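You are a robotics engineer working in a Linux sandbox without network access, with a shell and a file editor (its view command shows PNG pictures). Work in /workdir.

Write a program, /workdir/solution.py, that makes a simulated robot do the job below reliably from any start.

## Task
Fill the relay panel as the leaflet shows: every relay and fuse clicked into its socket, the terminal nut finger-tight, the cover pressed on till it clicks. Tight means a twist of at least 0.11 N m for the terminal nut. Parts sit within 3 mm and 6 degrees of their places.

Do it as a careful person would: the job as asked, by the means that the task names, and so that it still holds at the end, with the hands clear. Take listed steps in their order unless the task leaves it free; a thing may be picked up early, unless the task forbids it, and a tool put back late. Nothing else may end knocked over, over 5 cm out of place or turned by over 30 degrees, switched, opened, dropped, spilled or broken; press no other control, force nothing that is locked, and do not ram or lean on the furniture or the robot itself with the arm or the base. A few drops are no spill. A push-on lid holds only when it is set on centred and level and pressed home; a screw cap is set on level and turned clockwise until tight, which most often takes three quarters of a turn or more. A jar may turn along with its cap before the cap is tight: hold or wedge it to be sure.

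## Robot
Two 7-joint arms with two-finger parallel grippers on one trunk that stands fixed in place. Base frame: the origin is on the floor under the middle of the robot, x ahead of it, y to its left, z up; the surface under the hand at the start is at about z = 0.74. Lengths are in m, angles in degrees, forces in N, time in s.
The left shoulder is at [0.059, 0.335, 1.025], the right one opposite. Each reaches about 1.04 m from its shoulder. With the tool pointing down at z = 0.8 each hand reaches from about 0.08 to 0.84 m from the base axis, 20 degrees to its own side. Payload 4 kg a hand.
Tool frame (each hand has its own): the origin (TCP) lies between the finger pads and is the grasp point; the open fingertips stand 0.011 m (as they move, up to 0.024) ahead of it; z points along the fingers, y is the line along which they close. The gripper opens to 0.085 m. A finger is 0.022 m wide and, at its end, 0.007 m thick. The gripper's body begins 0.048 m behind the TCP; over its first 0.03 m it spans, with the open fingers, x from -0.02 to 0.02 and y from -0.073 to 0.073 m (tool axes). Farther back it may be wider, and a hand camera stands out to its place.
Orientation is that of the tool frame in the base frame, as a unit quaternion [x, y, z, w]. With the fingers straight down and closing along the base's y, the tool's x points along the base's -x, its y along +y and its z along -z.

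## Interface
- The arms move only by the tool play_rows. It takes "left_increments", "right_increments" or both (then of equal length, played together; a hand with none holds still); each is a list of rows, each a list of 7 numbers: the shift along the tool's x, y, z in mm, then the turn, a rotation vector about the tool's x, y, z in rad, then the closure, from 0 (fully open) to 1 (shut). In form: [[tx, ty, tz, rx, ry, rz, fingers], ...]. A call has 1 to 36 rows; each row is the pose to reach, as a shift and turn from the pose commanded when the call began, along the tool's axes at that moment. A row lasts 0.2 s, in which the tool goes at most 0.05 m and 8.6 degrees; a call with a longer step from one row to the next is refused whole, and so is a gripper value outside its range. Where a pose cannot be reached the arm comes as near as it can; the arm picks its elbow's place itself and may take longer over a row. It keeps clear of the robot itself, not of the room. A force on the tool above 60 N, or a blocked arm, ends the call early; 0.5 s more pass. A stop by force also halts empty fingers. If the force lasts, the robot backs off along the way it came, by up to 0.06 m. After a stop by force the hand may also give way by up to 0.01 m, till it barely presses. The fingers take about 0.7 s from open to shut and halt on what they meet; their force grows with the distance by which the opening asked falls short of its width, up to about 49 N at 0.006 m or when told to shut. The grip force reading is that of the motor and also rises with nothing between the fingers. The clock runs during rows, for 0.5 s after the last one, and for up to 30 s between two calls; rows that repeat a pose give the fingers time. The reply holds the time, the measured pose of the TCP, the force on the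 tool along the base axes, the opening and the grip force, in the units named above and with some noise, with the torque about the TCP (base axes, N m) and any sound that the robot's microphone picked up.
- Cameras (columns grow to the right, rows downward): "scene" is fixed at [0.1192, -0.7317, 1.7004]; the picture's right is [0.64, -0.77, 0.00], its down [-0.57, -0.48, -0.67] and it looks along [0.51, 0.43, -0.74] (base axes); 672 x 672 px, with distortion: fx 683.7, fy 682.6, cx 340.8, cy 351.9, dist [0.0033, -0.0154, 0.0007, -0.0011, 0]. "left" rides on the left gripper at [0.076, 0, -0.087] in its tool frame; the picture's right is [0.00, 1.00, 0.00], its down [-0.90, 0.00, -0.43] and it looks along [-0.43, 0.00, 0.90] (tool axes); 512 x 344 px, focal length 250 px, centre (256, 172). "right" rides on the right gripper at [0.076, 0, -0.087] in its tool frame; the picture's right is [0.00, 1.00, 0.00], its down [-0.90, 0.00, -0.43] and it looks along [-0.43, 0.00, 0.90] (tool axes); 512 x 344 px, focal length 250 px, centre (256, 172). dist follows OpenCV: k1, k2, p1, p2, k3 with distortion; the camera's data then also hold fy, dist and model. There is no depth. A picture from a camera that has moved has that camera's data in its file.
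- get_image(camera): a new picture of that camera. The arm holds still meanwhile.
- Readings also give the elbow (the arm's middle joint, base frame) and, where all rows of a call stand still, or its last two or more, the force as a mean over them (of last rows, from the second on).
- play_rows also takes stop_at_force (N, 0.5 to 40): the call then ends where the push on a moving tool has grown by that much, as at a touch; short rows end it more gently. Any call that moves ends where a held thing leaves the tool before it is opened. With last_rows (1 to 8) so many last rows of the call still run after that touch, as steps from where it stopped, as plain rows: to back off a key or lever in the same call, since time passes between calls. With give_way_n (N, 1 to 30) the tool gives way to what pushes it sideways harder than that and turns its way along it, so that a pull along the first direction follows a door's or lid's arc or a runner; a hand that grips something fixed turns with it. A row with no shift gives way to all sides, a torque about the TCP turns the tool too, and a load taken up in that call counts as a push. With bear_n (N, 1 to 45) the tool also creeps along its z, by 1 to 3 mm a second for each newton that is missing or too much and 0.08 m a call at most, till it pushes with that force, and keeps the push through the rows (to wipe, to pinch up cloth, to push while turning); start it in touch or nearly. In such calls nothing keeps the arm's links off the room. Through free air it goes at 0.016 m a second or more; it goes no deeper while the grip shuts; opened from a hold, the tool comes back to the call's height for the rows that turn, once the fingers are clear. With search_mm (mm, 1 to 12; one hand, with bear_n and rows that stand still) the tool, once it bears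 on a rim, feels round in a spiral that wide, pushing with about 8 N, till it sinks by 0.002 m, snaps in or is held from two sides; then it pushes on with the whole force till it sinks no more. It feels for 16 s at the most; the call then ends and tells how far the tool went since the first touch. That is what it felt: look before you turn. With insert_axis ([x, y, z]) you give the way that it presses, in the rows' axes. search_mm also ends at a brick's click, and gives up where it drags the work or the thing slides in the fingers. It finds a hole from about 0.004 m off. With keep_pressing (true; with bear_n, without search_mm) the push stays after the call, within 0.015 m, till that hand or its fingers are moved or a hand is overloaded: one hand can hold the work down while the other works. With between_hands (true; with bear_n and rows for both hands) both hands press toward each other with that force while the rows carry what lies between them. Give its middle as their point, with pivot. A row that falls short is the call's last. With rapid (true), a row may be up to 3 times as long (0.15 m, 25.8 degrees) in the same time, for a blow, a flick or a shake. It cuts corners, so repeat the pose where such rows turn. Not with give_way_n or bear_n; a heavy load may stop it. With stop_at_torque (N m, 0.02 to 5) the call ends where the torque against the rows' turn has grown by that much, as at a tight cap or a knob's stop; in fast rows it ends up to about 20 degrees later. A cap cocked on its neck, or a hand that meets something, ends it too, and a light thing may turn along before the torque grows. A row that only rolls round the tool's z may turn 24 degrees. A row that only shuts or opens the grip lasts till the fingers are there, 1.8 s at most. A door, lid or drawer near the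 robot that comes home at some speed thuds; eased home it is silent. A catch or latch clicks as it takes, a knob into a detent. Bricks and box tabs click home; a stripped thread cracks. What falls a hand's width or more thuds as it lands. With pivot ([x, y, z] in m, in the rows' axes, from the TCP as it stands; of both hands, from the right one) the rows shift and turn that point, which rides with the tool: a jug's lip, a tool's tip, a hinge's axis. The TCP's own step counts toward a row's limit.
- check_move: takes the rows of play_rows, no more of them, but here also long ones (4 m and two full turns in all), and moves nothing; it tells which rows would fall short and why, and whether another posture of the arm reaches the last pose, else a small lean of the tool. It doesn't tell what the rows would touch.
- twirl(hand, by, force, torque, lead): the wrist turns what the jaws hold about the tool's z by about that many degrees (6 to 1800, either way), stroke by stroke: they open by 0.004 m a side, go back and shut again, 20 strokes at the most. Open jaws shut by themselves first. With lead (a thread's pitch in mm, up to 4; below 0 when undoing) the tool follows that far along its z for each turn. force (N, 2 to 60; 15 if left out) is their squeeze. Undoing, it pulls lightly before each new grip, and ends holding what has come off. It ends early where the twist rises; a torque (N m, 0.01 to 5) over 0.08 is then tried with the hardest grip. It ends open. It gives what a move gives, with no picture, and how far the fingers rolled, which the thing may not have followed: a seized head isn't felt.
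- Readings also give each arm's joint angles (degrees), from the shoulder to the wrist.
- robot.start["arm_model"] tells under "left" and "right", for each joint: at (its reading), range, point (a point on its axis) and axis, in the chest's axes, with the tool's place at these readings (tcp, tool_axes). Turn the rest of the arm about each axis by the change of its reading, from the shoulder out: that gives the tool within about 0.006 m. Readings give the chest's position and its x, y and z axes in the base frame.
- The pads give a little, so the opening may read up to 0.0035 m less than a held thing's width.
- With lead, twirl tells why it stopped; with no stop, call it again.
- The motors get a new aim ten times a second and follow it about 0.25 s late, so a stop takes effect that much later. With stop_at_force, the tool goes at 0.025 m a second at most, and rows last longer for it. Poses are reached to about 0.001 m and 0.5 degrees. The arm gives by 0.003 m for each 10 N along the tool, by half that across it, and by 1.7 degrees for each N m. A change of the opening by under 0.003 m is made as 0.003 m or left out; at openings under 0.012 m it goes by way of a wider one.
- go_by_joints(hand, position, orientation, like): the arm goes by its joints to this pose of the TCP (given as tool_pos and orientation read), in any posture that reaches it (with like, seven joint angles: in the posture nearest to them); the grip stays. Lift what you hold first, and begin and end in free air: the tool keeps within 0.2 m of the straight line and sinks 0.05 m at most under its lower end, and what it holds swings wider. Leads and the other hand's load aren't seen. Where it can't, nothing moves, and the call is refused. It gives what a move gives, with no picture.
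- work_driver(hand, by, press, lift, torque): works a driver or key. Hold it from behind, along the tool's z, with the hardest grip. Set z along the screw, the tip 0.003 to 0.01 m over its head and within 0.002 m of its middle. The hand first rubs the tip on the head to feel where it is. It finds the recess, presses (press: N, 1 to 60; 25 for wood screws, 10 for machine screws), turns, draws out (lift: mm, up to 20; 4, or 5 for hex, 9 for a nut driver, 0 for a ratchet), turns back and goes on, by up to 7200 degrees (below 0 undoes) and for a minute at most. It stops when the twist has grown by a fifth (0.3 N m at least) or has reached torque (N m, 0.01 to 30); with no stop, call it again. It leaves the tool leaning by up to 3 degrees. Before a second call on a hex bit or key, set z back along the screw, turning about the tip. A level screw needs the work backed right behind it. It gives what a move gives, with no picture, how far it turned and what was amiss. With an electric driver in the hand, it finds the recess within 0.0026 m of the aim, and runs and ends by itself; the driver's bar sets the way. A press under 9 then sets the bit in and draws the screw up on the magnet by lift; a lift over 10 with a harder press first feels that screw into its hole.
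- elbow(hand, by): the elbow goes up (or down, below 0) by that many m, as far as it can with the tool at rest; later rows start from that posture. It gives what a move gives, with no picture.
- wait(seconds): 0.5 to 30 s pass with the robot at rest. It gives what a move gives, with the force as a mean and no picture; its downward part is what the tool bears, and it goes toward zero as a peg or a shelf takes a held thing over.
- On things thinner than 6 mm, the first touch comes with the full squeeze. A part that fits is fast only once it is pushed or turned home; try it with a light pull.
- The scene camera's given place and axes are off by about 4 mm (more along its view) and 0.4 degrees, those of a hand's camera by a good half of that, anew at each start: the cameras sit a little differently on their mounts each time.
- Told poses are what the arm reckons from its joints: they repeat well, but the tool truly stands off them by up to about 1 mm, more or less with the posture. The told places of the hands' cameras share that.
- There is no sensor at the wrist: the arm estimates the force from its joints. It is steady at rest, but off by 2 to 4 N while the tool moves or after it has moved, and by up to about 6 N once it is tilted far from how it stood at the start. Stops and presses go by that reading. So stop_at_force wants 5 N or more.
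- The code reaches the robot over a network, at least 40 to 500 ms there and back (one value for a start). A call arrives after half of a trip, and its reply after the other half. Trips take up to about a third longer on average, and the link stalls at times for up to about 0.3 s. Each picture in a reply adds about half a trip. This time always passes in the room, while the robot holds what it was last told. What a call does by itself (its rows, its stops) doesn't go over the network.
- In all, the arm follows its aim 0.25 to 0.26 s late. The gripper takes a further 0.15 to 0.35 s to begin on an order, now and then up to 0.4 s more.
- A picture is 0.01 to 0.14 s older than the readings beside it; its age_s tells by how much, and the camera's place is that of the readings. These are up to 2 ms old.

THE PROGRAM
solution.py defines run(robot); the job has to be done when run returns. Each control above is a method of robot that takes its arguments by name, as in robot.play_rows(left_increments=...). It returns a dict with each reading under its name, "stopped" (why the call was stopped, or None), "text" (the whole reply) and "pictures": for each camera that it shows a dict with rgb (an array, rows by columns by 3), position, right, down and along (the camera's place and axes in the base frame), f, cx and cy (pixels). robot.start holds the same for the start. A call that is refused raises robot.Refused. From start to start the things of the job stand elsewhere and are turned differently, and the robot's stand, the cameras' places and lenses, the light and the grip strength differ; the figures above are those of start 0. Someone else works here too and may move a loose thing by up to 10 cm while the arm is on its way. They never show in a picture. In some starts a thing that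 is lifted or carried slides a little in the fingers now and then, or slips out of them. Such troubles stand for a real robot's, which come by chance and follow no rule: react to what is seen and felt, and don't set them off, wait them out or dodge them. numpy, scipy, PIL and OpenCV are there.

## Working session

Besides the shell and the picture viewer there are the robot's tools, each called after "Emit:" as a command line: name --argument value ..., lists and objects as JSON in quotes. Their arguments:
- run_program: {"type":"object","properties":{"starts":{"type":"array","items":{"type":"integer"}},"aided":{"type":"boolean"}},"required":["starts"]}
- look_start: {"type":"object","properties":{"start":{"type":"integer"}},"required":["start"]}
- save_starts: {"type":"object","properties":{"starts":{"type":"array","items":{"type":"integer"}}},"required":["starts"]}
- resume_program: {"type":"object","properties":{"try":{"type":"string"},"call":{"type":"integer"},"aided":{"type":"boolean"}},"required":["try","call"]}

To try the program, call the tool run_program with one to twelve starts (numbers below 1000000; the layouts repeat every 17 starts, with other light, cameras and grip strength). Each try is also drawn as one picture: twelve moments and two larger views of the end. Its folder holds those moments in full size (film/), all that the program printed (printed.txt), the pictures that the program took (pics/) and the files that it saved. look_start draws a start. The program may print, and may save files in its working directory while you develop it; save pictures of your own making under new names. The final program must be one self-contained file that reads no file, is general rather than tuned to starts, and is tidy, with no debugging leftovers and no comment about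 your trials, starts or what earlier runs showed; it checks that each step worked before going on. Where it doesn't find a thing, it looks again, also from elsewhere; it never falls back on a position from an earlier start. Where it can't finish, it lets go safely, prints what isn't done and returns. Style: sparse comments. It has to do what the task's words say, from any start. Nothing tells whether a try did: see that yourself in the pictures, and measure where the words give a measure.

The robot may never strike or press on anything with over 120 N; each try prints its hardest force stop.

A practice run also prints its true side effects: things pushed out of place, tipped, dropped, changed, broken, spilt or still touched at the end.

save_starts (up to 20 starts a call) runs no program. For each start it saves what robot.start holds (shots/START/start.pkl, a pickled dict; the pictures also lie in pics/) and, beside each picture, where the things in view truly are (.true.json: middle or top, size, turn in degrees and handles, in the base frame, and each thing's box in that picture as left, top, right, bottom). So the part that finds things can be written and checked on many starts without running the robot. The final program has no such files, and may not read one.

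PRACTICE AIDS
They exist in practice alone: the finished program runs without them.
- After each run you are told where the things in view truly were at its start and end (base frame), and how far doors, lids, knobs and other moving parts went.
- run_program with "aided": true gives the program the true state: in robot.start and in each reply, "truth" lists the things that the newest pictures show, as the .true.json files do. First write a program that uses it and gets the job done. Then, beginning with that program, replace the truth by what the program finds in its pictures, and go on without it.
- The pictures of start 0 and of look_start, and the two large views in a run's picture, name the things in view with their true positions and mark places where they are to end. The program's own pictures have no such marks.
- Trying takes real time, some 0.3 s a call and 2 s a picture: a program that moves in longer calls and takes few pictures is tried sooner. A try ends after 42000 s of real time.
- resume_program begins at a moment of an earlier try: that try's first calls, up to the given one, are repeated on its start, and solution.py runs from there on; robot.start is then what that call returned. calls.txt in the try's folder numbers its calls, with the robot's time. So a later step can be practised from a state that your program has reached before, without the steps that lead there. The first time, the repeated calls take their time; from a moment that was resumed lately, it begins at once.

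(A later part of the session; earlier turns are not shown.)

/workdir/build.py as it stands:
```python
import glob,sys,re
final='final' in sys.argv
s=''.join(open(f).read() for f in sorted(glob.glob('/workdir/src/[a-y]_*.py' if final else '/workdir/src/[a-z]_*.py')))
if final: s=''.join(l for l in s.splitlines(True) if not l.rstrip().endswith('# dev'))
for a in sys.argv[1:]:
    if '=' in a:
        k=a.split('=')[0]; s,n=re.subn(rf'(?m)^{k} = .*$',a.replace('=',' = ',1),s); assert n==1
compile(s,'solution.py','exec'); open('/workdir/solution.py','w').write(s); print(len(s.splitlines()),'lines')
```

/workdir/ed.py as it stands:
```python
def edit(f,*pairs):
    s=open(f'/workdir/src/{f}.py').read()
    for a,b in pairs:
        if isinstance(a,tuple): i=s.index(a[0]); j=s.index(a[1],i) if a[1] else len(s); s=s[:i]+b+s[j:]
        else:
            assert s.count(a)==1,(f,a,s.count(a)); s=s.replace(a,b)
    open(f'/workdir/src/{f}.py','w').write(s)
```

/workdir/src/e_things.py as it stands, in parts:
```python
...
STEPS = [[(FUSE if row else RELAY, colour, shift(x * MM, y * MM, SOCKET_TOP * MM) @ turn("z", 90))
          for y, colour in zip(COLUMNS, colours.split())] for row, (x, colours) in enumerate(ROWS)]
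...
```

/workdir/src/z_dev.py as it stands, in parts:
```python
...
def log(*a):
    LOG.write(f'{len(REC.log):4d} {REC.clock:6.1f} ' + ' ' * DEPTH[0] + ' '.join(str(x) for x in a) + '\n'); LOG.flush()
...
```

```bash
cd /workdir
cat > rep.sh <<'EOF'
for d in runs/$1_start*; do echo "--- $d"; grep -E '!!|survey ->|search_near ->|lay_down|examine|END|rror|pull\[|left the tool' $d/log.txt | grep -v 'survey -> missing \[\]' | sed 's/^ *//; s/ [0-9.]* */ /; s/Setback: //' | cut -c1-${2:-130} | uniq -f1 -c | sed 's/^ *1 //; s/^ *\([0-9]*\) \([0-9]* \)/\1x \2/' | head -${3:-14}; done
EOF
python build.py
```

```text
1988 lines
```

Emit:
run_program --starts '[4,6,7,8,9,10,11,12,13,14,15,16]' --aided true

```text
start 4: the program ran to its end; ended at 2380 s after 990 calls; force stops 0; side effects: none; picture: runs/013_start4/film.png
truly, at the start (base frame, m): grey panel relay middle [0.737, -0.126, 0.754], turned -22.0 degrees; black panel relay middle [0.661, 0.242, 0.754], turned -162.0 degrees; purple panel relay middle [0.722, 0.152, 0.759], turned -26.0 degrees; black panel relay middle [0.678, 0.298, 0.754], turned -169.0 degrees; grey panel relay middle [0.444, 0.098, 0.754], turned 136.0 degrees; green thirty amp fuse middle [0.839, 0.119, 0.744], turned -74.0 degrees; blue sixty amp fuse middle [0.732, 0.009, 0.744], turned 117.0 degrees; yellow twenty amp fuse middle [0.731, -0.065, 0.744], turned 119.0 degrees; red fifty amp fuse middle [0.506, -0.152, 0.744], turned 99.0 degrees; orange forty amp fuse middle [0.343, -0.08, 0.744], turned -98.0 degrees; red fifty amp fuse middle [0.727, -0.218, 0.744], turned 177.0 degrees; yellow twenty amp fuse middle [0.397, 0.262, 0.744], turned 46.0 degrees; orange forty amp fuse middle [0.499, -0.058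, 0.744], turned 41.0 degrees; green thirty amp fuse middle [0.473, 0.018, 0.744], turned 134.0 degrees; blue sixty amp fuse middle [0.875, 0.057, 0.744], turned -40.0 degrees; terminal nut middle [0.462, -0.164, 0.749], turned 46.0 degrees
truly, at the end (base frame, m): grey panel relay middle [0.666, -0.288, 0.79], turned 90.0 degrees; black panel relay middle [0.666, -0.15, 0.79], turned 90.0 degrees; purple panel relay middle [0.666, -0.196, 0.791], turned 90.0 degrees; black panel relay middle [0.666, -0.241, 0.79], turned -90.0 degrees; grey panel relay middle [0.666, -0.103, 0.79], turned 90.0 degrees; green thirty amp fuse middle [0.573, -0.103, 0.788], turned 90.0 degrees; blue sixty amp fuse middle [0.612, -0.288, 0.788], turned 90.0 degrees; yellow twenty amp fuse middle [0.573, -0.196, 0.788], turned 90.0 degrees; red fifty amp fuse middle [0.612, -0.104, 0.788], turned 90.0 degrees; orange forty amp fuse middle [0.612, -0.196, 0.788], turned 90.0 degrees; red fifty amp fuse middle [0.573, -0.241, 0.788], turned 90.0 degrees; yellow twenty amp fuse middle [0.612, -0.149, 0.788], turned 90.0 degrees; orange forty amp fuse middle [0.573, -0.288, 0.788], turned 90.0 degrees; green thirty amp fuse middle [0.612, -0.241, 0.788], turned 90.0 degrees; blue sixty amp fuse middle [0.573, -0.15, 0.788], turned 90.0 degrees; terminal nut middle [0.592, -0.322, 0.794], turned 46.0 degrees
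seated 17 clock 2380 real 2112 cpu 53

start 6: the program ran to its end; ended at 2481 s after 1022 calls; force stops 0; side effects: none; picture: runs/013_start6/film.png
truly, at the start (base frame, m): grey panel relay middle [0.678, 0.334, 0.758], turned 89.0 degrees; black panel relay middle [0.627, 0.342, 0.754], turned -160.0 degrees; purple panel relay middle [0.473, 0.013, 0.754], turned 78.0 degrees; black panel relay middle [0.396, 0.167, 0.754], turned 122.0 degrees; grey panel relay middle [0.574, 0.061, 0.754], turned 85.0 degrees; green thirty amp fuse middle [0.826, 0.275, 0.744], turned -96.0 degrees; blue sixty amp fuse middle [0.705, 0.2, 0.749], turned -146.0 degrees; yellow twenty amp fuse middle [0.472, 0.185, 0.744], turned 49.0 degrees; red fifty amp fuse middle [0.761, 0.018, 0.744], turned -117.0 degrees; orange forty amp fuse middle [0.59, 0.356, 0.744], turned -113.0 degrees; red fifty amp fuse middle [0.753, -0.136, 0.744], turned 16.0 degrees; yellow twenty amp fuse middle [0.661, 0.409, 0.744], turned -28.0 degrees; orange forty amp fuse middle [0.645, 0.057, 0.744], turned -110.0 degrees; green thirty amp fuse middle [0.448, 0.238, 0.744], turned -87.0 degrees; blue sixty amp fuse middle [0.371, 0.026, 0.744], turned 67.0 degrees; terminal nut middle [0.512, -0.214, 0.749], turned 33.0 degrees
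truly, at the end (base frame, m): grey panel relay middle [0.666, -0.188, 0.79], turned 90.0 degrees; black panel relay middle [0.666, -0.142, 0.79], turned 90.0 degrees; purple panel relay middle [0.666, -0.096, 0.791], turned 90.0 degrees; black panel relay middle [0.666, -0.05, 0.79], turned 90.0 degrees; grey panel relay middle [0.666, -0.003, 0.79], turned 90.0 degrees; green thirty amp fuse middle [0.573, -0.004, 0.788], turned 90.0 degrees; blue sixty amp fuse middle [0.573, -0.05, 0.788], turned 90.0 degrees; yellow twenty amp fuse middle [0.573, -0.096, 0.788], turned 90.0 degrees; red fifty amp fuse middle [0.612, -0.004, 0.788], turned 90.0 degrees; orange forty amp fuse middle [0.612, -0.096, 0.788], turned 90.0 degrees; red fifty amp fuse middle [0.573, -0.142, 0.788], turned -90.0 degrees; yellow twenty amp fuse middle [0.612, -0.049, 0.788], turned 90.0 degrees; orange forty amp fuse middle [0.573, -0.188, 0.788], turned 90.0 degrees; green thirty amp fuse middle [0.612, -0.142, 0.788], turned 90.0 degrees; blue sixty amp fuse middle [0.612, -0.188, 0.788], turned 90.0 degrees; terminal nut middle [0.592, -0.222, 0.794], turned -43.0 degrees
seated 17 clock 2481 real 2228 cpu 64

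start 7: the program ran to its end; ended at 1897 s after 896 calls; force stops 0; side effects: none; picture: runs/013_start7/film.png
truly, at the start (base frame, m): grey panel relay middle [0.671, 0.371, 0.754], turned 59.0 degrees; black panel relay middle [0.524, 0.376, 0.754], turned -28.0 degrees; purple panel relay middle [0.732, 0.098, 0.754], turned 111.0 degrees; black panel relay middle [0.508, 0.152, 0.758], turned 164.0 degrees; grey panel relay middle [0.764, 0.313, 0.754], turned -74.0 degrees; green thirty amp fuse middle [0.866, 0.173, 0.744], turned 48.0 degrees; blue sixty amp fuse middle [0.361, 0.112, 0.744], turned -122.0 degrees; yellow twenty amp fuse middle [0.701, 0.174, 0.75], turned 104.0 degrees; red fifty amp fuse middle [0.505, -0.089, 0.744], turned -71.0 degrees; orange forty amp fuse middle [0.696, 0.232, 0.751], turned -94.0 degrees; red fifty amp fuse middle [0.76, -0.043, 0.744], turned -115.0 degrees; yellow twenty amp fuse middle [0.466, 0.291, 0.744], turned -154.0 degrees; orange forty amp fuse middle [0.428, -0.015, 0.744], turned -86.0 degrees; green thirty amp fuse middle [0.759, 0.201, 0.744], turned 66.0 degrees; blue sixty amp fuse middle [0.476, -0.008, 0.744], turned 132.0 degrees; terminal nut middle [0.744, -0.26, 0.749], turned 151.0 degrees
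truly, at the end (base frame, m): grey panel relay middle [0.666, -0.003, 0.79], turned 90.0 degrees; black panel relay middle [0.666, -0.05, 0.79], turned 90.0 degrees; purple panel relay middle [0.666, -0.096, 0.79], turned 90.0 degrees; black panel relay middle [0.666, -0.141, 0.79], turned -90.0 degrees; grey panel relay middle [0.666, -0.188, 0.79], turned 90.0 degrees; green thirty amp fuse middle [0.573, -0.004, 0.788], turned -90.0 degrees; blue sixty amp fuse middle [0.612, -0.187, 0.788], turned 90.0 degrees; yellow twenty amp fuse middle [0.573, -0.095, 0.788], turned 90.0 degrees; red fifty amp fuse middle [0.612, -0.004, 0.788], turned 90.0 degrees; orange forty amp fuse middle [0.573, -0.188, 0.788], turned 90.0 degrees; red fifty amp fuse middle [0.573, -0.142, 0.788], turned 90.0 degrees; yellow twenty amp fuse middle [0.612, -0.049, 0.788], turned 90.0 degrees; orange forty amp fuse middle [0.612, -0.095, 0.788], turned 90.0 degrees; green thirty amp fuse middle [0.612, -0.141, 0.788], turned -90.0 degrees; blue sixty amp fuse middle [0.573, -0.049, 0.788], turned 90.0 degrees; terminal nut middle [0.592, -0.222, 0.794], turned 150.0 degrees
seated 17 clock 1897 real 1705 cpu 41

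start 8: the program ran to its end; ended at 1939 s after 881 calls; force stops 0; side effects: none; picture: runs/013_start8/film.png
truly, at the start (base frame, m): grey panel relay middle [0.57, 0.153, 0.757], turned 98.0 degrees; black panel relay middle [0.782, 0.465, 0.754], turned 162.0 degrees; purple panel relay middle [0.725, 0.032, 0.758], turned -6.0 degrees; black panel relay middle [0.751, 0.133, 0.754], turned -50.0 degrees; grey panel relay middle [0.622, 0.283, 0.762], turned -80.0 degrees; green thirty amp fuse middle [0.486, 0.324, 0.744], turned 125.0 degrees; blue sixty amp fuse middle [0.775, 0.269, 0.744], turned -70.0 degrees; yellow twenty amp fuse middle [0.57, 0.33, 0.757], turned 78.0 degrees; red fifty amp fuse middle [0.48, 0.021, 0.744], turned 152.0 degrees; orange forty amp fuse middle [0.487, 0.096, 0.744], turned -60.0 degrees; red fifty amp fuse middle [0.398, 0.367, 0.744], turned -165.0 degrees; yellow twenty amp fuse middle [0.478, 0.424, 0.744], turned -110.0 degrees; orange forty amp fuse middle [0.409, 0.121, 0.744], turned 164.0 degrees; green thirty amp fuse middle [0.353, 0.2, 0.744], turned 141.0 degrees; blue sixty amp fuse middle [0.618, 0.18, 0.752], turned -136.0 degrees; terminal nut middle [0.48, -0.035, 0.749], turned 95.0 degrees
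truly, at the end (base frame, m): grey panel relay middle [0.666, 0.096, 0.79], turned 90.0 degrees; black panel relay middle [0.666, -0.042, 0.791], turned 90.0 degrees; purple panel relay middle [0.666, 0.004, 0.79], turned 90.0 degrees; black panel relay middle [0.666, 0.05, 0.791], turned 90.0 degrees; grey panel relay middle [0.666, -0.087, 0.79], turned 90.0 degrees; green thirty amp fuse middle [0.573, 0.096, 0.788], turned -90.0 degrees; blue sixty amp fuse middle [0.612, -0.088, 0.788], turned 90.0 degrees; yellow twenty amp fuse middle [0.573, 0.004, 0.788], turned 90.0 degrees; red fifty amp fuse middle [0.573, -0.041, 0.788], turned 90.0 degrees; orange forty amp fuse middle [0.612, 0.005, 0.788], turned 90.0 degrees; red fifty amp fuse middle [0.612, 0.096, 0.788], turned -90.0 degrees; yellow twenty amp fuse middle [0.612, 0.051, 0.788], turned 90.0 degrees; orange forty amp fuse middle [0.573, -0.088, 0.788], turned 90.0 degrees; green thirty amp fuse middle [0.612, -0.041, 0.788], turned 90.0 degrees; blue sixty amp fuse middle [0.573, 0.051, 0.788], turned 90.0 degrees; terminal nut middle [0.592, -0.122, 0.794], turned 91.0 degrees
seated 17 clock 1939 real 1772 cpu 41

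start 9: the program ran to its end; ended at 2462 s after 1270 calls; force stops 0; side effects: none; picture: runs/013_start9/film.png
truly, at the start (base frame, m): grey panel relay middle [0.403, 0.063, 0.754], turned 164.0 degrees; black panel relay middle [0.417, 0.248, 0.754], turned -170.0 degrees; purple panel relay middle [0.489, -0.106, 0.754], turned 172.0 degrees; black panel relay middle [0.44, 0.12, 0.754], turned 25.0 degrees; grey panel relay middle [0.514, 0.36, 0.754], turned 147.0 degrees; green thirty amp fuse middle [0.487, 0.162, 0.744], turned 83.0 degrees; blue sixty amp fuse middle [0.522, 0.009, 0.748], turned -97.0 degrees; yellow twenty amp fuse middle [0.404, 0.369, 0.744], turned 87.0 degrees; red fifty amp fuse middle [0.406, -0.132, 0.744], turned 136.0 degrees; orange forty amp fuse middle [0.455, 0.043, 0.744], turned 115.0 degrees; red fifty amp fuse middle [0.684, 0.232, 0.752], turned -166.0 degrees; yellow twenty amp fuse middle [0.623, 0.293, 0.757], turned -81.0 degrees; orange forty amp fuse middle [0.697, 0.141, 0.744], turned 36.0 degrees; green thirty amp fuse middle [0.743, 0.409, 0.748], turned -129.0 degrees; blue sixty amp fuse middle [0.579, 0.194, 0.749], turned 165.0 degrees; terminal nut middle [0.735, -0.214, 0.749], turned 137.0 degrees
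truly, at the end (base frame, m): grey panel relay middle [0.666, -0.138, 0.79], turned 90.0 degrees; black panel relay middle [0.666, 0.0, 0.79], turned 90.0 degrees; purple panel relay middle [0.666, -0.046, 0.79], turned 90.0 degrees; black panel relay middle [0.666, -0.092, 0.79], turned 90.0 degrees; grey panel relay middle [0.666, 0.046, 0.79], turned 90.0 degrees; green thirty amp fuse middle [0.612, -0.091, 0.788], turned 90.0 degrees; blue sixty amp fuse middle [0.612, -0.138, 0.788], turned 90.0 degrees; yellow twenty amp fuse middle [0.612, 0.0, 0.788], turned 90.0 degrees; red fifty amp fuse middle [0.612, 0.046, 0.788], turned 90.0 degrees; orange forty amp fuse middle [0.573, -0.138, 0.788], turned 90.0 degrees; red fifty amp fuse middle [0.687, 0.211, 0.752], turned -164.0 degrees; yellow twenty amp fuse middle [0.573, -0.046, 0.788], turned -90.0 degrees; orange forty amp fuse middle [0.612, -0.046, 0.788], turned 90.0 degrees; green thirty amp fuse middle [0.573, 0.046, 0.788], turned -90.0 degrees; blue sixty amp fuse middle [0.573, 0.0, 0.788], turned -90.0 degrees; relay panel cover middle [0.58, -0.487, 0.778], turned -158.0 degrees
seated 14 clock 2461 real 2145 cpu 117

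start 10: the program ran to its end; ended at 2160 s after 924 calls; force stops 0; side effects: none; picture: runs/013_start10/film.png
truly, at the start (base frame, m): grey panel relay middle [0.553, 0.063, 0.754], turned -174.0 degrees; black panel relay middle [0.343, 0.043, 0.754], turned 10.0 degrees; purple panel relay middle [0.423, -0.039, 0.754], turned -148.0 degrees; black panel relay middle [0.765, -0.021, 0.754], turned 146.0 degrees; grey panel relay middle [0.443, 0.141, 0.754], turned -97.0 degrees; green thirty amp fuse middle [0.707, 0.247, 0.747], turned -90.0 degrees; blue sixty amp fuse middle [0.405, -0.166, 0.744], turned -47.0 degrees; yellow twenty amp fuse middle [0.783, 0.263, 0.744], turned 61.0 degrees; red fifty amp fuse middle [0.665, 0.054, 0.748], turned -38.0 degrees; orange forty amp fuse middle [0.519, -0.134, 0.748], turned -79.0 degrees; red fifty amp fuse middle [0.774, 0.166, 0.744], turned -78.0 degrees; yellow twenty amp fuse middle [0.598, 0.368, 0.744], turned 104.0 degrees; orange forty amp fuse middle [0.512, 0.162, 0.749], turned -142.0 degrees; green thirty amp fuse middle [0.483, -0.046, 0.744], turned 101.0 degrees; blue sixty amp fuse middle [0.387, 0.241, 0.744], turned 25.0 degrees; terminal nut middle [0.498, -0.307, 0.749], turned -52.0 degrees
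truly, at the end (base frame, m): grey panel relay middle [0.666, -0.188, 0.79], turned 90.0 degrees; black panel relay middle [0.666, -0.049, 0.79], turned 90.0 degrees; purple panel relay middle [0.666, -0.096, 0.79], turned 90.0 degrees; black panel relay middle [0.666, -0.142, 0.79], turned 90.0 degrees; grey panel relay middle [0.666, -0.004, 0.79], turned 90.0 degrees; green thirty amp fuse middle [0.573, -0.004, 0.788], turned 90.0 degrees; blue sixty amp fuse middle [0.573, -0.05, 0.788], turned 90.0 degrees; yellow twenty amp fuse middle [0.573, -0.095, 0.788], turned 90.0 degrees; red fifty amp fuse middle [0.573, -0.141, 0.788], turned 90.0 degrees; orange forty amp fuse middle [0.612, -0.095, 0.788], turned 90.0 degrees; red fifty amp fuse middle [0.612, -0.004, 0.788], turned 90.0 degrees; yellow twenty amp fuse middle [0.612, -0.049, 0.788], turned 90.0 degrees; orange forty amp fuse middle [0.573, -0.188, 0.788], turned 90.0 degrees; green thirty amp fuse middle [0.612, -0.141, 0.788], turned 90.0 degrees; blue sixty amp fuse middle [0.612, -0.187, 0.788], turned 90.0 degrees; terminal nut middle [0.592, -0.222, 0.794], turned -81.0 degrees
seated 17 clock 2160 real 1975 cpu 44

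start 11: the program ran to its end; ended at 1992 s after 876 calls; force stops 0; side effects: none; picture: runs/013_start11/film.png
truly, at the start (base frame, m): grey panel relay middle [0.724, 0.06, 0.757], turned -23.0 degrees; black panel relay middle [0.678, 0.44, 0.754], turned 108.0 degrees; purple panel relay middle [0.856, 0.181, 0.754], turned 90.0 degrees; black panel relay middle [0.549, 0.162, 0.757], turned 111.0 degrees; grey panel relay middle [0.367, 0.169, 0.754], turned 88.0 degrees; green thirty amp fuse middle [0.537, 0.532, 0.744], turned -49.0 degrees; blue sixty amp fuse middle [0.449, -0.024, 0.744], turned 71.0 degrees; yellow twenty amp fuse middle [0.468, 0.235, 0.744], turned -94.0 degrees; red fifty amp fuse middle [0.488, -0.088, 0.744], turned 117.0 degrees; orange forty amp fuse middle [0.446, 0.444, 0.744], turned 144.0 degrees; red fifty amp fuse middle [0.711, 0.463, 0.744], turned -120.0 degrees; yellow twenty amp fuse middle [0.771, 0.36, 0.744], turned -143.0 degrees; orange forty amp fuse middle [0.426, 0.127, 0.744], turned 114.0 degrees; green thirty amp fuse middle [0.547, 0.474, 0.744], turned 85.0 degrees; blue sixty amp fuse middle [0.472, 0.048, 0.744], turned 1.0 degrees; terminal nut middle [0.484, 0.108, 0.749], turned -52.0 degrees
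truly, at the end (base frame, m): grey panel relay middle [0.666, 0.096, 0.79], turned 90.0 degrees; black panel relay middle [0.666, 0.051, 0.79], turned -90.0 degrees; purple panel relay middle [0.667, 0.004, 0.791], turned 90.0 degrees; black panel relay middle [0.666, -0.042, 0.791], turned -90.0 degrees; grey panel relay middle [0.666, -0.088, 0.791], turned 90.0 degrees; green thirty amp fuse middle [0.573, 0.097, 0.788], turned 90.0 degrees; blue sixty amp fuse middle [0.573, 0.05, 0.788], turned 90.0 degrees; yellow twenty amp fuse middle [0.612, 0.051, 0.788], turned -90.0 degrees; red fifty amp fuse middle [0.612, 0.096, 0.788], turned 90.0 degrees; orange forty amp fuse middle [0.573, -0.088, 0.788], turned 90.0 degrees; red fifty amp fuse middle [0.573, -0.042, 0.788], turned -90.0 degrees; yellow twenty amp fuse middle [0.573, 0.004, 0.788], turned -90.0 degrees; orange forty amp fuse middle [0.612, 0.005, 0.788], turned 90.0 degrees; green thirty amp fuse middle [0.612, -0.042, 0.788], turned 90.0 degrees; blue sixty amp fuse middle [0.612, -0.087, 0.788], turned 90.0 degrees; terminal nut middle [0.592, -0.122, 0.794], turned -179.0 degrees
seated 17 clock 1992 real 1816 cpu 44

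start 12: the program ran to its end; ended at 2457 s after 1044 calls; force stops 0; side effects: none; picture: runs/013_start12/film.png
truly, at the start (base frame, m): grey panel relay middle [0.599, 0.298, 0.754], turned -2.0 degrees; black panel relay middle [0.616, 0.176, 0.762], turned 163.0 degrees; purple panel relay middle [0.734, 0.015, 0.754], turned -145.0 degrees; black panel relay middle [0.321, 0.053, 0.754], turned -141.0 degrees; grey panel relay middle [0.425, -0.12, 0.754], turned -115.0 degrees; green thirty amp fuse middle [0.448, -0.207, 0.744], turned 36.0 degrees; blue sixty amp fuse middle [0.352, -0.057, 0.744], turned 53.0 degrees; yellow twenty amp fuse middle [0.453, 0.015, 0.744], turned 129.0 degrees; red fifty amp fuse middle [0.418, -0.032, 0.744], turned -5.0 degrees; orange forty amp fuse middle [0.454, 0.102, 0.744], turned 23.0 degrees; red fifty amp fuse middle [0.497, -0.155, 0.744], turned -102.0 degrees; yellow twenty amp fuse middle [0.624, 0.021, 0.76], turned 4.0 degrees; orange forty amp fuse middle [0.755, -0.164, 0.744], turned -97.0 degrees; green thirty amp fuse middle [0.795, 0.146, 0.744], turned 169.0 degrees; blue sixty amp fuse middle [0.813, 0.231, 0.744], turned -26.0 degrees; terminal nut middle [0.493, -0.326, 0.749], turned -20.0 degrees
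truly, at the end (base frame, m): grey panel relay middle [0.666, -0.104, 0.79], turned 90.0 degrees; black panel relay middle [0.666, -0.242, 0.79], turned 90.0 degrees; purple panel relay middle [0.666, -0.195, 0.79], turned 90.0 degrees; black panel relay middle [0.666, -0.149, 0.791], turned 90.0 degrees; grey panel relay middle [0.666, -0.287, 0.79], turned 90.0 degrees; green thirty amp fuse middle [0.612, -0.241, 0.788], turned 90.0 degrees; blue sixty amp fuse middle [0.612, -0.287, 0.788], turned 90.0 degrees; yellow twenty amp fuse middle [0.573, -0.195, 0.788], turned 90.0 degrees; red fifty amp fuse middle [0.573, -0.241, 0.788], turned 90.0 degrees; orange forty amp fuse middle [0.612, -0.195, 0.788], turned 90.0 degrees; red fifty amp fuse middle [0.612, -0.104, 0.788], turned 90.0 degrees; yellow twenty amp fuse middle [0.612, -0.149, 0.788], turned 90.0 degrees; orange forty amp fuse middle [0.573, -0.287, 0.788], turned 90.0 degrees; green thirty amp fuse middle [0.573, -0.104, 0.788], turned 90.0 degrees; blue sixty amp fuse middle [0.573, -0.15, 0.788], turned 90.0 degrees; terminal nut middle [0.592, -0.322, 0.794], turned 0.0 degrees
seated 17 clock 2456 real 2110 cpu 52

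start 13: the program ran to its end; ended at 2314 s after 934 calls; force stops 0; side effects: none; picture: runs/013_start13/film.png
truly, at the start (base frame, m): grey panel relay middle [0.667, 0.274, 0.762], turned -127.0 degrees; black panel relay middle [0.499, -0.016, 0.754], turned 6.0 degrees; purple panel relay middle [0.67, 0.388, 0.754], turned -180.0 degrees; black panel relay middle [0.558, 0.109, 0.758], turned -173.0 degrees; grey panel relay middle [0.462, 0.037, 0.754], turned -101.0 degrees; green thirty amp fuse middle [0.521, -0.19, 0.744], turned -89.0 degrees; blue sixty amp fuse middle [0.538, 0.372, 0.744], turned 164.0 degrees; yellow twenty amp fuse middle [0.384, 0.117, 0.744], turned 84.0 degrees; red fifty amp fuse middle [0.87, 0.227, 0.744], turned 57.0 degrees; orange forty amp fuse middle [0.482, 0.134, 0.744], turned 127.0 degrees; red fifty amp fuse middle [0.763, 0.164, 0.744], turned 90.0 degrees; yellow twenty amp fuse middle [0.553, 0.05, 0.744], turned -129.0 degrees; orange forty amp fuse middle [0.774, 0.087, 0.744], turned -107.0 degrees; green thirty amp fuse middle [0.55, 0.254, 0.744], turned -42.0 degrees; blue sixty amp fuse middle [0.699, 0.22, 0.761], turned 0.0 degrees; terminal nut middle [0.44, -0.159, 0.749], turned 135.0 degrees
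truly, at the end (base frame, m): grey panel relay middle [0.716, -0.188, 0.79], turned 90.0 degrees; black panel relay middle [0.716, -0.05, 0.79], turned 90.0 degrees; purple panel relay middle [0.716, -0.096, 0.79], turned 90.0 degrees; black panel relay middle [0.716, -0.142, 0.79], turned 90.0 degrees; grey panel relay middle [0.716, -0.003, 0.791], turned 90.0 degrees; green thirty amp fuse middle [0.623, -0.004, 0.788], turned 90.0 degrees; blue sixty amp fuse middle [0.662, -0.188, 0.789], turned 90.0 degrees; yellow twenty amp fuse middle [0.623, -0.096, 0.788], turned 90.0 degrees; red fifty amp fuse middle [0.662, -0.004, 0.788], turned 90.0 degrees; orange forty amp fuse middle [0.623, -0.187, 0.789], turned 90.0 degrees; red fifty amp fuse middle [0.623, -0.142, 0.788], turned -90.0 degrees; yellow twenty amp fuse middle [0.662, -0.05, 0.788], turned 90.0 degrees; orange forty amp fuse middle [0.662, -0.096, 0.788], turned 90.0 degrees; green thirty amp fuse middle [0.662, -0.142, 0.788], turned 90.0 degrees; blue sixty amp fuse middle [0.623, -0.049, 0.788], turned 90.0 degrees; terminal nut middle [0.642, -0.222, 0.794], turned 136.0 degrees
seated 17 clock 2313 real 2081 cpu 44

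start 14: the program ran to its end; ended at 2147 s after 1027 calls; force stops 0; side effects: none; picture: runs/013_start14/film.png
truly, at the start (base frame, m): grey panel relay middle [0.768, 0.142, 0.754], turned 92.0 degrees; black panel relay middle [0.465, 0.295, 0.754], turned 100.0 degrees; purple panel relay middle [0.802, 0.206, 0.754], turned 109.0 degrees; black panel relay middle [0.688, 0.351, 0.754], turned -94.0 degrees; grey panel relay middle [0.738, -0.045, 0.754], turned -59.0 degrees; green thirty amp fuse middle [0.477, -0.105, 0.744], turned 90.0 degrees; blue sixty amp fuse middle [0.433, -0.178, 0.744], turned 105.0 degrees; yellow twenty amp fuse middle [0.33, 0.124, 0.744], turned 141.0 degrees; red fifty amp fuse middle [0.596, -0.006, 0.751], turned -172.0 degrees; orange forty amp fuse middle [0.482, -0.004, 0.744], turned -173.0 degrees; red fifty amp fuse middle [0.383, 0.013, 0.744], turned 62.0 degrees; yellow twenty amp fuse middle [0.443, 0.221, 0.744], turned 150.0 degrees; orange forty amp fuse middle [0.619, 0.175, 0.752], turned -74.0 degrees; green thirty amp fuse middle [0.448, 0.106, 0.744], turned -172.0 degrees; blue sixty amp fuse middle [0.605, 0.283, 0.749], turned -115.0 degrees; terminal nut middle [0.386, -0.13, 0.749], turned 159.0 degrees
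truly, at the end (base frame, m): grey panel relay middle [0.666, -0.054, 0.79], turned 90.0 degrees; black panel relay middle [0.666, -0.099, 0.79], turned 90.0 degrees; purple panel relay middle [0.666, -0.146, 0.791], turned 90.0 degrees; black panel relay middle [0.666, -0.191, 0.79], turned 90.0 degrees; grey panel relay middle [0.666, -0.238, 0.791], turned 90.0 degrees; green thirty amp fuse middle [0.573, -0.053, 0.788], turned -90.0 degrees; blue sixty amp fuse middle [0.612, -0.237, 0.788], turned 90.0 degrees; yellow twenty amp fuse middle [0.573, -0.145, 0.788], turned 90.0 degrees; red fifty amp fuse middle [0.573, -0.191, 0.788], turned 90.0 degrees; orange forty amp fuse middle [0.612, -0.145, 0.788], turned 90.0 degrees; red fifty amp fuse middle [0.612, -0.054, 0.788], turned -90.0 degrees; yellow twenty amp fuse middle [0.612, -0.099, 0.788], turned 90.0 degrees; orange forty amp fuse middle [0.573, -0.238, 0.788], turned 90.0 degrees; green thirty amp fuse middle [0.612, -0.191, 0.788], turned 90.0 degrees; blue sixty amp fuse middle [0.573, -0.1, 0.788], turned 90.0 degrees; terminal nut middle [0.592, -0.272, 0.794], turned -179.0 degrees
seated 17 clock 2146 real 1941 cpu 50

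start 15: the program ran to its end; ended at 1003 s after 486 calls; force stops 0; side effects: fp relay3 on the floor; picture: runs/013_start15/film.png
truly, at the start (base frame, m): grey panel relay middle [0.477, 0.394, 0.754], turned -23.0 degrees; black panel relay middle [0.695, 0.481, 0.754], turned -161.0 degrees; purple panel relay middle [0.498, 0.048, 0.754], turned 32.0 degrees; black panel relay middle [0.761, 0.248, 0.758], turned -18.0 degrees; grey panel relay middle [0.493, 0.3, 0.754], turned 174.0 degrees; green thirty amp fuse middle [0.556, 0.267, 0.747], turned 39.0 degrees; blue sixty amp fuse middle [0.437, 0.155, 0.744], turned 111.0 degrees; yellow twenty amp fuse middle [0.818, 0.413, 0.744], turned 57.0 degrees; red fifty amp fuse middle [0.672, 0.359, 0.752], turned -8.0 degrees; orange forty amp fuse middle [0.586, 0.36, 0.765], turned -112.0 degrees; red fifty amp fuse middle [0.562, -0.109, 0.744], turned -102.0 degrees; yellow twenty amp fuse middle [0.697, 0.156, 0.748], turned -67.0 degrees; orange forty amp fuse middle [0.748, 0.147, 0.752], turned 7.0 degrees; green thirty amp fuse middle [0.761, 0.171, 0.744], turned -21.0 degrees; blue sixty amp fuse middle [0.571, 0.176, 0.75], turned -43.0 degrees; terminal nut middle [0.718, -0.286, 0.749], turned -158.0 degrees
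truly, at the end (base frame, m): grey panel relay middle [0.716, -0.087, 0.79], turned 90.0 degrees; black panel relay middle [0.716, 0.051, 0.79], turned 90.0 degrees; purple panel relay middle [0.716, 0.004, 0.791], turned -90.0 degrees; grey panel relay middle [0.716, 0.097, 0.79], turned -90.0 degrees; green thirty amp fuse middle [0.556, 0.267, 0.747], turned 39.0 degrees; blue sixty amp fuse middle [0.437, 0.155, 0.744], turned 111.0 degrees; yellow twenty amp fuse middle [0.818, 0.413, 0.744], turned 57.0 degrees; red fifty amp fuse middle [0.672, 0.359, 0.752], turned -8.0 degrees; orange forty amp fuse middle [0.559, 0.377, 0.747], turned -153.0 degrees; red fifty amp fuse middle [0.562, -0.109, 0.744], turned -102.0 degrees; yellow twenty amp fuse middle [0.697, 0.156, 0.748], turned -67.0 degrees; orange forty amp fuse middle [0.748, 0.147, 0.752], turned 7.0 degrees; green thirty amp fuse middle [0.761, 0.171, 0.744], turned -21.0 degrees; blue sixty amp fuse middle [0.571, 0.176, 0.75], turned -43.0 degrees; terminal nut middle [0.718, -0.286, 0.749], turned -158.0 degrees; relay panel cover middle [0.552, -0.337, 0.778], turned -109.0 degrees
seated 4 clock 1003 real 871 cpu 65

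start 16: the program ran to its end; ended at 2715 s after 1303 calls; force stops 0; side effects: none; picture: runs/013_start16/film.png
truly, at the start (base frame, m): grey panel relay middle [0.531, 0.098, 0.754], turned -173.0 degrees; black panel relay middle [0.618, 0.185, 0.767], turned 14.0 degrees; purple panel relay middle [0.404, 0.076, 0.754], turned 104.0 degrees; black panel relay middle [0.442, -0.067, 0.754], turned 179.0 degrees; grey panel relay middle [0.452, -0.011, 0.754], turned -75.0 degrees; green thirty amp fuse middle [0.563, -0.017, 0.747], turned -30.0 degrees; blue sixty amp fuse middle [0.485, -0.119, 0.744], turned -43.0 degrees; yellow twenty amp fuse middle [0.773, 0.179, 0.744], turned 96.0 degrees; red fifty amp fuse middle [0.744, 0.261, 0.752], turned -88.0 degrees; orange forty amp fuse middle [0.484, 0.154, 0.744], turned -81.0 degrees; red fifty amp fuse middle [0.376, 0.152, 0.744], turned 134.0 degrees; yellow twenty amp fuse middle [0.658, 0.071, 0.748], turned 158.0 degrees; orange forty amp fuse middle [0.805, 0.091, 0.744], turned -123.0 degrees; green thirty amp fuse middle [0.657, 0.043, 0.751], turned -95.0 degrees; blue sixty amp fuse middle [0.401, 0.274, 0.744], turned 150.0 degrees; terminal nut middle [0.595, -0.29, 0.749], turned -49.0 degrees
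truly, at the end (base frame, m): grey panel relay middle [0.716, -0.004, 0.791], turned 90.0 degrees; black panel relay middle [0.716, -0.142, 0.791], turned 90.0 degrees; purple panel relay middle [0.716, -0.096, 0.79], turned 90.0 degrees; black panel relay middle [0.716, -0.05, 0.79], turned 90.0 degrees; grey panel relay middle [0.716, -0.188, 0.791], turned 90.0 degrees; green thirty amp fuse middle [0.662, -0.142, 0.788], turned 90.0 degrees; blue sixty amp fuse middle [0.662, -0.188, 0.788], turned 90.0 degrees; yellow twenty amp fuse middle [0.662, -0.05, 0.788], turned 90.0 degrees; red fifty amp fuse middle [0.623, -0.141, 0.788], turned 90.0 degrees; orange forty amp fuse middle [0.662, -0.096, 0.788], turned 90.0 degrees; red fifty amp fuse middle [0.662, -0.004, 0.788], turned 90.0 degrees; yellow twenty amp fuse middle [0.623, -0.096, 0.788], turned 90.0 degrees; orange forty amp fuse middle [0.623, -0.188, 0.788], turned 90.0 degrees; green thirty amp fuse middle [0.623, -0.004, 0.788], turned 90.0 degrees; blue sixty amp fuse middle [0.623, -0.05, 0.788], turned -90.0 degrees; terminal nut middle [0.642, -0.222, 0.794], turned -45.0 degrees
seated 17 clock 2715 real 2333 cpu 105
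```

```bash
cd /workdir && cat rep.sh && ls src runs && wc -l src/* && bash rep.sh 013 160 12
```

```text
for d in runs/$1_start*; do echo "--- $d"; grep -E '!!|survey ->|search_near ->|lay_down|examine|END|rror|pull\[|left the tool' $d/log.txt | grep -v 'survey -> missing \[\]' | sed 's/^ *//; s/ [0-9.]* */ /; s/Setback: //' | cut -c1-${2:-130} | uniq -f1 -c | sed 's/^ *1 //; s/^ *\([0-9]*\) \([0-9]* \)/\1x \2/' | head -${3:-14}; done
runs:
002_start0
003_start0
004_start0
005_start0
006_start0
006_start1
006_start2
006_start3
006_start4
006_start5
006_start6
006_start7
006_start8
007_start10
007_start11
007_start12
007_start13
007_start14
007_start15
007_start16
007_start9
008_start0
008_start1
008_start2
009_start0
009_start1
009_start2
009_start3
009_start4
009_start5
010_start4
011_start2
012_start2
013_start10
013_start11
013_start12
013_start13
013_start14
013_start15
013_start16
013_start4
013_start6
013_start7
013_start8
013_start9

src:
a_geometry.py
b_arm.py
c_rig.py
d_view.py
dev_survey.py
e_things.py
explore_base.py
f_plan.py
g_bench.py
h_job.py
i_steps.py
z_dev.py
   157 src/a_geometry.py
    98 src/b_arm.py
   114 src/c_rig.py
   338 src/d_view.py
    28 src/dev_survey.py
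   240 src/e_things.py
   102 src/explore_base.py
   365 src/f_plan.py
   108 src/g_bench.py
   115 src/h_job.py
   357 src/i_steps.py
    96 src/z_dev.py
  2118 total
--- runs/013_start10
3x 376 783.9  !! the left arm finds no clear way.
394 783.9  lay_down left
557 lay_down left
602 !! the right hand did not get there (out of reach).
621 !! the fingers did not get the blue fuse (opening 0 mm).
922 !! All parts are in, the nut is tight and the cover is on.
924 END [ 0.6202 -0.1104] [([0.592, -0.222, 0.794], -81.0, 0)]
--- runs/013_start11
130 287.5  plan -> purple relay at [0.855 0.182 0.754] q0.55 tilt88 err [-1.4  0.8 -0.1] t90 left drag c9.5 w0 o0 lean20 pull[-80.   0.   0.]
139 302.2   plan -> purple relay at [0.855 0.182 0.753] q0.65 tilt90 err [-0.8  0.8 -0.7] t90 left drag c9.5 w0 o0 lean20 pull[-80.   0.   0.]
422 840.7  !! the fingers did not get the green fuse (opening 0 mm).
486 958.5     . go_by_joints stopped (right hand): the held thing left the tool; the commanded pose is now the measured one heard: thud
486 958.5  !! the blue fuse slipped out of the right hand.
527 !! the right hand did not get there (out of reach).
874 !! All parts are in, the nut is tight and the cover is on.
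876 END [ 0.6192 -0.0094] [([0.592, -0.122, 0.794], -179.0, 0)]
--- runs/013_start12
150 339.9     . go_by_joints stopped (left hand): the held thing left the tool; the commanded pose is now the measured one heard: thud
150 339.9  !! the purple relay slipped out of the left hand.
159 356.6  search_near -> missing []
172 384.9   lay_down left
174 389.6      . go_by_joints stopped (left hand): the held thing left the tool; the commanded pose is now the measured one
174 389.6  !! the purple relay slipped out of the left hand.
183 403.0  search_near -> missing []
360 788.4     . go_by_joints stopped (left hand): the held thing left the tool; the commanded pose is now the measured one heard: thud
360 788.4  !! the yellow fuse slipped out of the left hand.
439 944.5  plan -> green fuse at [0.794 0.147 0.744] q0.55 tilt86 err [-0.7  1.  -0.2] t87 left drag c9.5 w0 o0 lean10 pull[-61.  51.   0.]
452 987.4      . play_rows stopped in row 1 (left hand): the held thing left the tool; the commanded pose is now the measured one
460 997.3  !! the fingers did not get the green fuse (opening 0 mm).
--- runs/013_start13
104 251.7  !! the black relay cannot be handed over as it is held.
2x 107 257.6  !! the black relay cannot be handed over as it is held.
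108 257.6  lay_down left
296 685.6     . play_rows stopped in row 2 (left hand): the held thing left the tool; the commanded pose is now the measured one heard: thud
296 685.6  !! the red fuse slipped out of the left hand.
432 986.8     . go_by_joints stopped (left hand): the held thing left the tool; the commanded pose is now the measured one heard: thud
432 986.8  !! the green fuse slipped out of the left hand.
520 search_near -> missing []
591 !! the blue fuse has slid in the fingers.
591 examine right
690 . go_by_joints stopped (right hand): the held thing left the tool; the commanded pose is now the measured one heard: thud
690 !! the red fuse slipped out of the right hand.
--- runs/013_start14
146 280.2  !! the fingers did not get the purple relay (opening 0 mm).
226 424.4  plan -> grey relay at [ 0.738 -0.045  0.753] q0.33 tilt90 err [ 0.4 -0.2 -1. ] t90 right drag c9.5 w0 o0 lean10 pull[ 13. -22.   0.]
235 434.0   plan -> grey relay at [ 0.737 -0.045  0.754] q0.35 tilt84 err [-0.7 -0.   0.2] t90 right drag c9.5 w0 o0 lean10 pull[ 13. -22.   0.]
259 478.5   lay_down left
262 482.8      . play_rows stopped in row 2 (left hand): the held thing left the tool; the commanded pose is now the measured one heard: thud
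262 482.8  !! the grey relay slipped out of the left hand.
273 501.2  search_near -> missing []
297 554.2   lay_down right
465 862.5  !! the orange fuse has slid in the fingers.
465 862.5  examine right
508 946.6     . go_by_joints stopped (left hand): the held thing left the tool; the commanded pose is now the measured one heard: thud
508 946.6  !! the green fuse slipped out of the left hand.
--- runs/013_start15
46 91.4 survey -> missing [('fuse', 'green')]
151 331.4  !! the purple relay cannot be handed over as it is held.
2x 154 336.5  !! the purple relay cannot be handed over as it is held.
155 336.5  lay_down left
156 342.1     . go_by_joints stopped (left hand): the held thing left the tool; the commanded pose is now the measured one
156 342.1  !! the purple relay slipped out of the left hand.
165 352.3  search_near -> missing [('fuse', 'green')]
229 454.5  !! the fingers did not get the black relay (opening 30 mm).
229 454.5  plan -> black relay at [0.763 0.248 0.758] q0.36 tilt86 err [-0.3 -0.4 -0.4] t90 left drag c9.5 w0 o0 lean10 pull[23.  9.  0.]
243 478.2   lay_down left
264 536.5     . go_by_joints stopped (left hand): the held thing left the tool; the commanded pose is now the measured one
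264 536.5  !! the black relay slipped out of the left hand.
--- runs/013_start16
159 312.9  !! the fingers did not get the purple relay (opening 0 mm).
168 326.6  search_near -> missing []
247 467.7     . go_by_joints stopped (left hand): the held thing left the tool; the commanded pose is now the measured one heard: thud
247 467.7  !! the grey relay slipped out of the left hand.
264 491.4  search_near -> missing [('relay', 'grey')]
391 763.3  plan -> yellow fuse at [0.657 0.071 0.748] q0.64 tilt65 err [-1.1 -0.5  0.3] t67 left drag c9.5 w0 o0 lean0 pull[23. -9.  0.]
483 933.9  plan -> green fuse at [0.656 0.044 0.751] q0.53 tilt92 err [-1.   0.5  0.2] t90 left drag c9.5 w0 o0 lean0 pull[-80.   0.   0.]
491 954.2   plan -> green fuse at [ 0.562 -0.017  0.747] q0.67 tilt99 err [-1.1 -0.  -0.2] t100 left drag c9.5 w0 o0 lean0 pull[-34.  29.   0.]
501 974.3  plan -> green fuse at [0.656 0.044 0.751] q0.53 tilt92 err [-1.   0.5  0.2] t90 left drag c9.5 w0 o0 lean0 pull[-80.   0.   0.]
508 985.5  !! the green fuse is not where it was seen.
508 985.5  plan -> green fuse at [0.656 0.044 0.751] q0.53 tilt92 err [-1.   0.5  0.2] t90 left drag c9.5 w0 o0 lean0 pull[-80.   0.   0.]
588 plan -> green fuse at [0.656 0.044 0.751] q0.53 tilt92 err [-1.   0.5  0.2] t90 left drag c9.5 w0 o0 lean0 pull[-80.   0.   0.]
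--- runs/013_start4
224 527.1   lay_down right
272 631.2  plan -> red fuse at [ 0.727 -0.218  0.743] q0.66 tilt88 err [-0.3  0.1 -0.5] t87 right drag c9.5 w0 o0 lean0 pull[25.  0.  0.]
442 plan -> blue fuse at [0.874 0.057 0.744] q0.67 tilt85 err [1.424e+02 4.830e+01 1.000e-01] t87 left drag c9.5 w0 o0 lean30 pull[-75.  27.   0.]
507 lay_down left
551 plan -> blue fuse at [0.874 0.056 0.744] q0.68 tilt88 err [262.4 344.1 -44. ] t0 left drag c9.5 w0 o0 lean30 pull[-75.  27.   0.]
559 plan -> blue fuse at [0.874 0.057 0.744] q0.70 tilt89 err [-0.8 -0.3 -0. ] t87 left drag c9.5 w0 o0 lean30 pull[-75.  27.   0.]
582 lay_down right
669 plan -> red fuse at [ 0.727 -0.218  0.743] q0.66 tilt88 err [-0.3  0.1 -0.5] t87 right drag c9.5 w0 o0 lean0 pull[25.  0.  0.]
678 plan -> red fuse at [ 0.727 -0.218  0.744] q0.65 tilt89 err [0.1 0.2 0. ] t87 right drag c9.5 w0 o0 lean0 pull[23.  9.  0.]
706 !! the fingers did not get the red fuse (opening 0 mm).
706 plan -> red fuse at [ 0.741 -0.215  0.745] q0.73 tilt80 err [-0.4  1.6  0.6] t87 right drag c9.5 w0 o0 lean0 pull[ 13. -22.   0.]
726 !! the fingers did not get the red fuse (opening 0 mm).
--- runs/013_start6
168 405.4  !! the right hand did not get there (out of reach).
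250 587.9  plan -> red fuse at [ 0.751 -0.136  0.745] q0.67 tilt87 err [-1.9 -0.4  0.6] t87 right drag c9.5 w0 o0 lean10 pull[-13. -22.   0.]
334 765.5      . go_by_joints stopped (left hand): the held thing left the tool; the commanded pose is now the measured one heard: thud
334 765.5  !! the yellow fuse slipped out of the left hand.
373 851.9  plan -> orange fuse at [0.644 0.057 0.745] q0.66 tilt90 err [-0.7  0.1  1.2] t87 left drag c9.5 w0 o0 lean0 pull[25.  0.  0.]
548 lay_down left
650 !! the left hand did not get there (out of reach).
650 plan -> red fuse at [ 0.751 -0.136  0.745] q0.67 tilt87 err [-1.9 -0.4  0.6] t87 right drag c9.5 w0 o0 lean10 pull[-13. -22.   0.]
659 plan -> red fuse at [ 0.752 -0.137  0.744] q0.71 tilt89 err [-1.4 -1.   0.3] t87 right drag c9.5 w0 o0 lean10 pull[-19. -16.   0.]
674 !! the right hand did not get there (out of reach).
674 plan -> red fuse at [ 0.732 -0.152  0.745] q0.70 tilt88 err [-0.8 -0.5  1.1] t87 right drag c9.5 w0 o0 lean0 pull[19. 16.  0.]
683 plan -> red fuse at [ 0.732 -0.153  0.745] q0.68 tilt89 err [-0.7 -0.6  0.8] t87 right drag c9.5 w0 o0 lean0 pull[13. 22.  0.]
--- runs/013_start7
399 732.8  lay_down right
459 860.2  !! the right hand did not get there (out of reach).
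472 881.3      . play_rows stopped in row 5 (left hand): the held thing left the tool; the commanded pose is now the measured one
480 888.3  !! the blue fuse slipped out of the left hand.
504 918.2     . go_by_joints stopped (left hand): the held thing left the tool; the commanded pose is now the measured one heard: thud
504 918.2  !! the blue fuse slipped out of the left hand.
593 search_near -> missing []
894 !! All parts are in, the nut is tight and the cover is on.
896 END [ 0.6194 -0.1096] [([0.592, -0.222, 0.794], 150.0, 0)]
--- runs/013_start8
3x 297 580.3  !! the right arm finds no clear way.
315 580.3  lay_down right
519 969.3  !! the blue fuse has slid in the fingers.
519 969.3  examine right
879 !! All parts are in, the nut is tight and the cover is on.
881 END [ 0.6193 -0.0097] [([0.592, -0.122, 0.794], 91.0, 0)]
--- runs/013_start9
66 147.3  !! the grey relay cannot be handed over as it is held.
2x 69 152.7  !! the grey relay cannot be handed over as it is held.
70 152.7  lay_down left
313 649.3  plan -> red fuse at [0.684 0.232 0.753] q0.63 tilt95 err [-0.5  0.5  1.2] t87 left drag c9.5 w0 o0 lean0 pull[-4. 25.  0.]
526 lay_down left
653 plan -> red fuse at [0.684 0.232 0.751] q0.63 tilt86 err [-0.1  0.5 -0.8] t87 left drag c9.5 w0 o0 lean0 pull[-4. 25.  0.]
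661 plan -> red fuse at [0.684 0.232 0.752] q0.62 tilt84 err [0.1 0.  0.1] t87 left drag c9.5 w0 o0 lean0 pull[-4. 25.  0.]
670 plan -> red fuse at [0.68  0.255 0.752] q0.62 tilt84 err [-4.  22.9  0.1] t87 left drag c9.5 w0 o0 lean0 pull[-4. 25.  0.]
676 plan -> red fuse at [0.684 0.23  0.752] q0.62 tilt96 err [ 0.4 -0.7  0.4] t87 left drag c9.5 w0 o0 lean0 pull[-4. 25.  0.]
682 plan -> red fuse at [0.684 0.231 0.752] q0.63 tilt95 err [ 0.4 -0.4  0.4] t87 left drag c9.5 w0 o0 lean0 pull[-4. 25.  0.]
691 plan -> red fuse at [0.68  0.254 0.752] q0.63 tilt95 err [-3.7 23.1  0.4] t87 left drag c9.5 w0 o0 lean0 pull[-4. 25.  0.]
697 !! the red fuse is not where it was seen.
```

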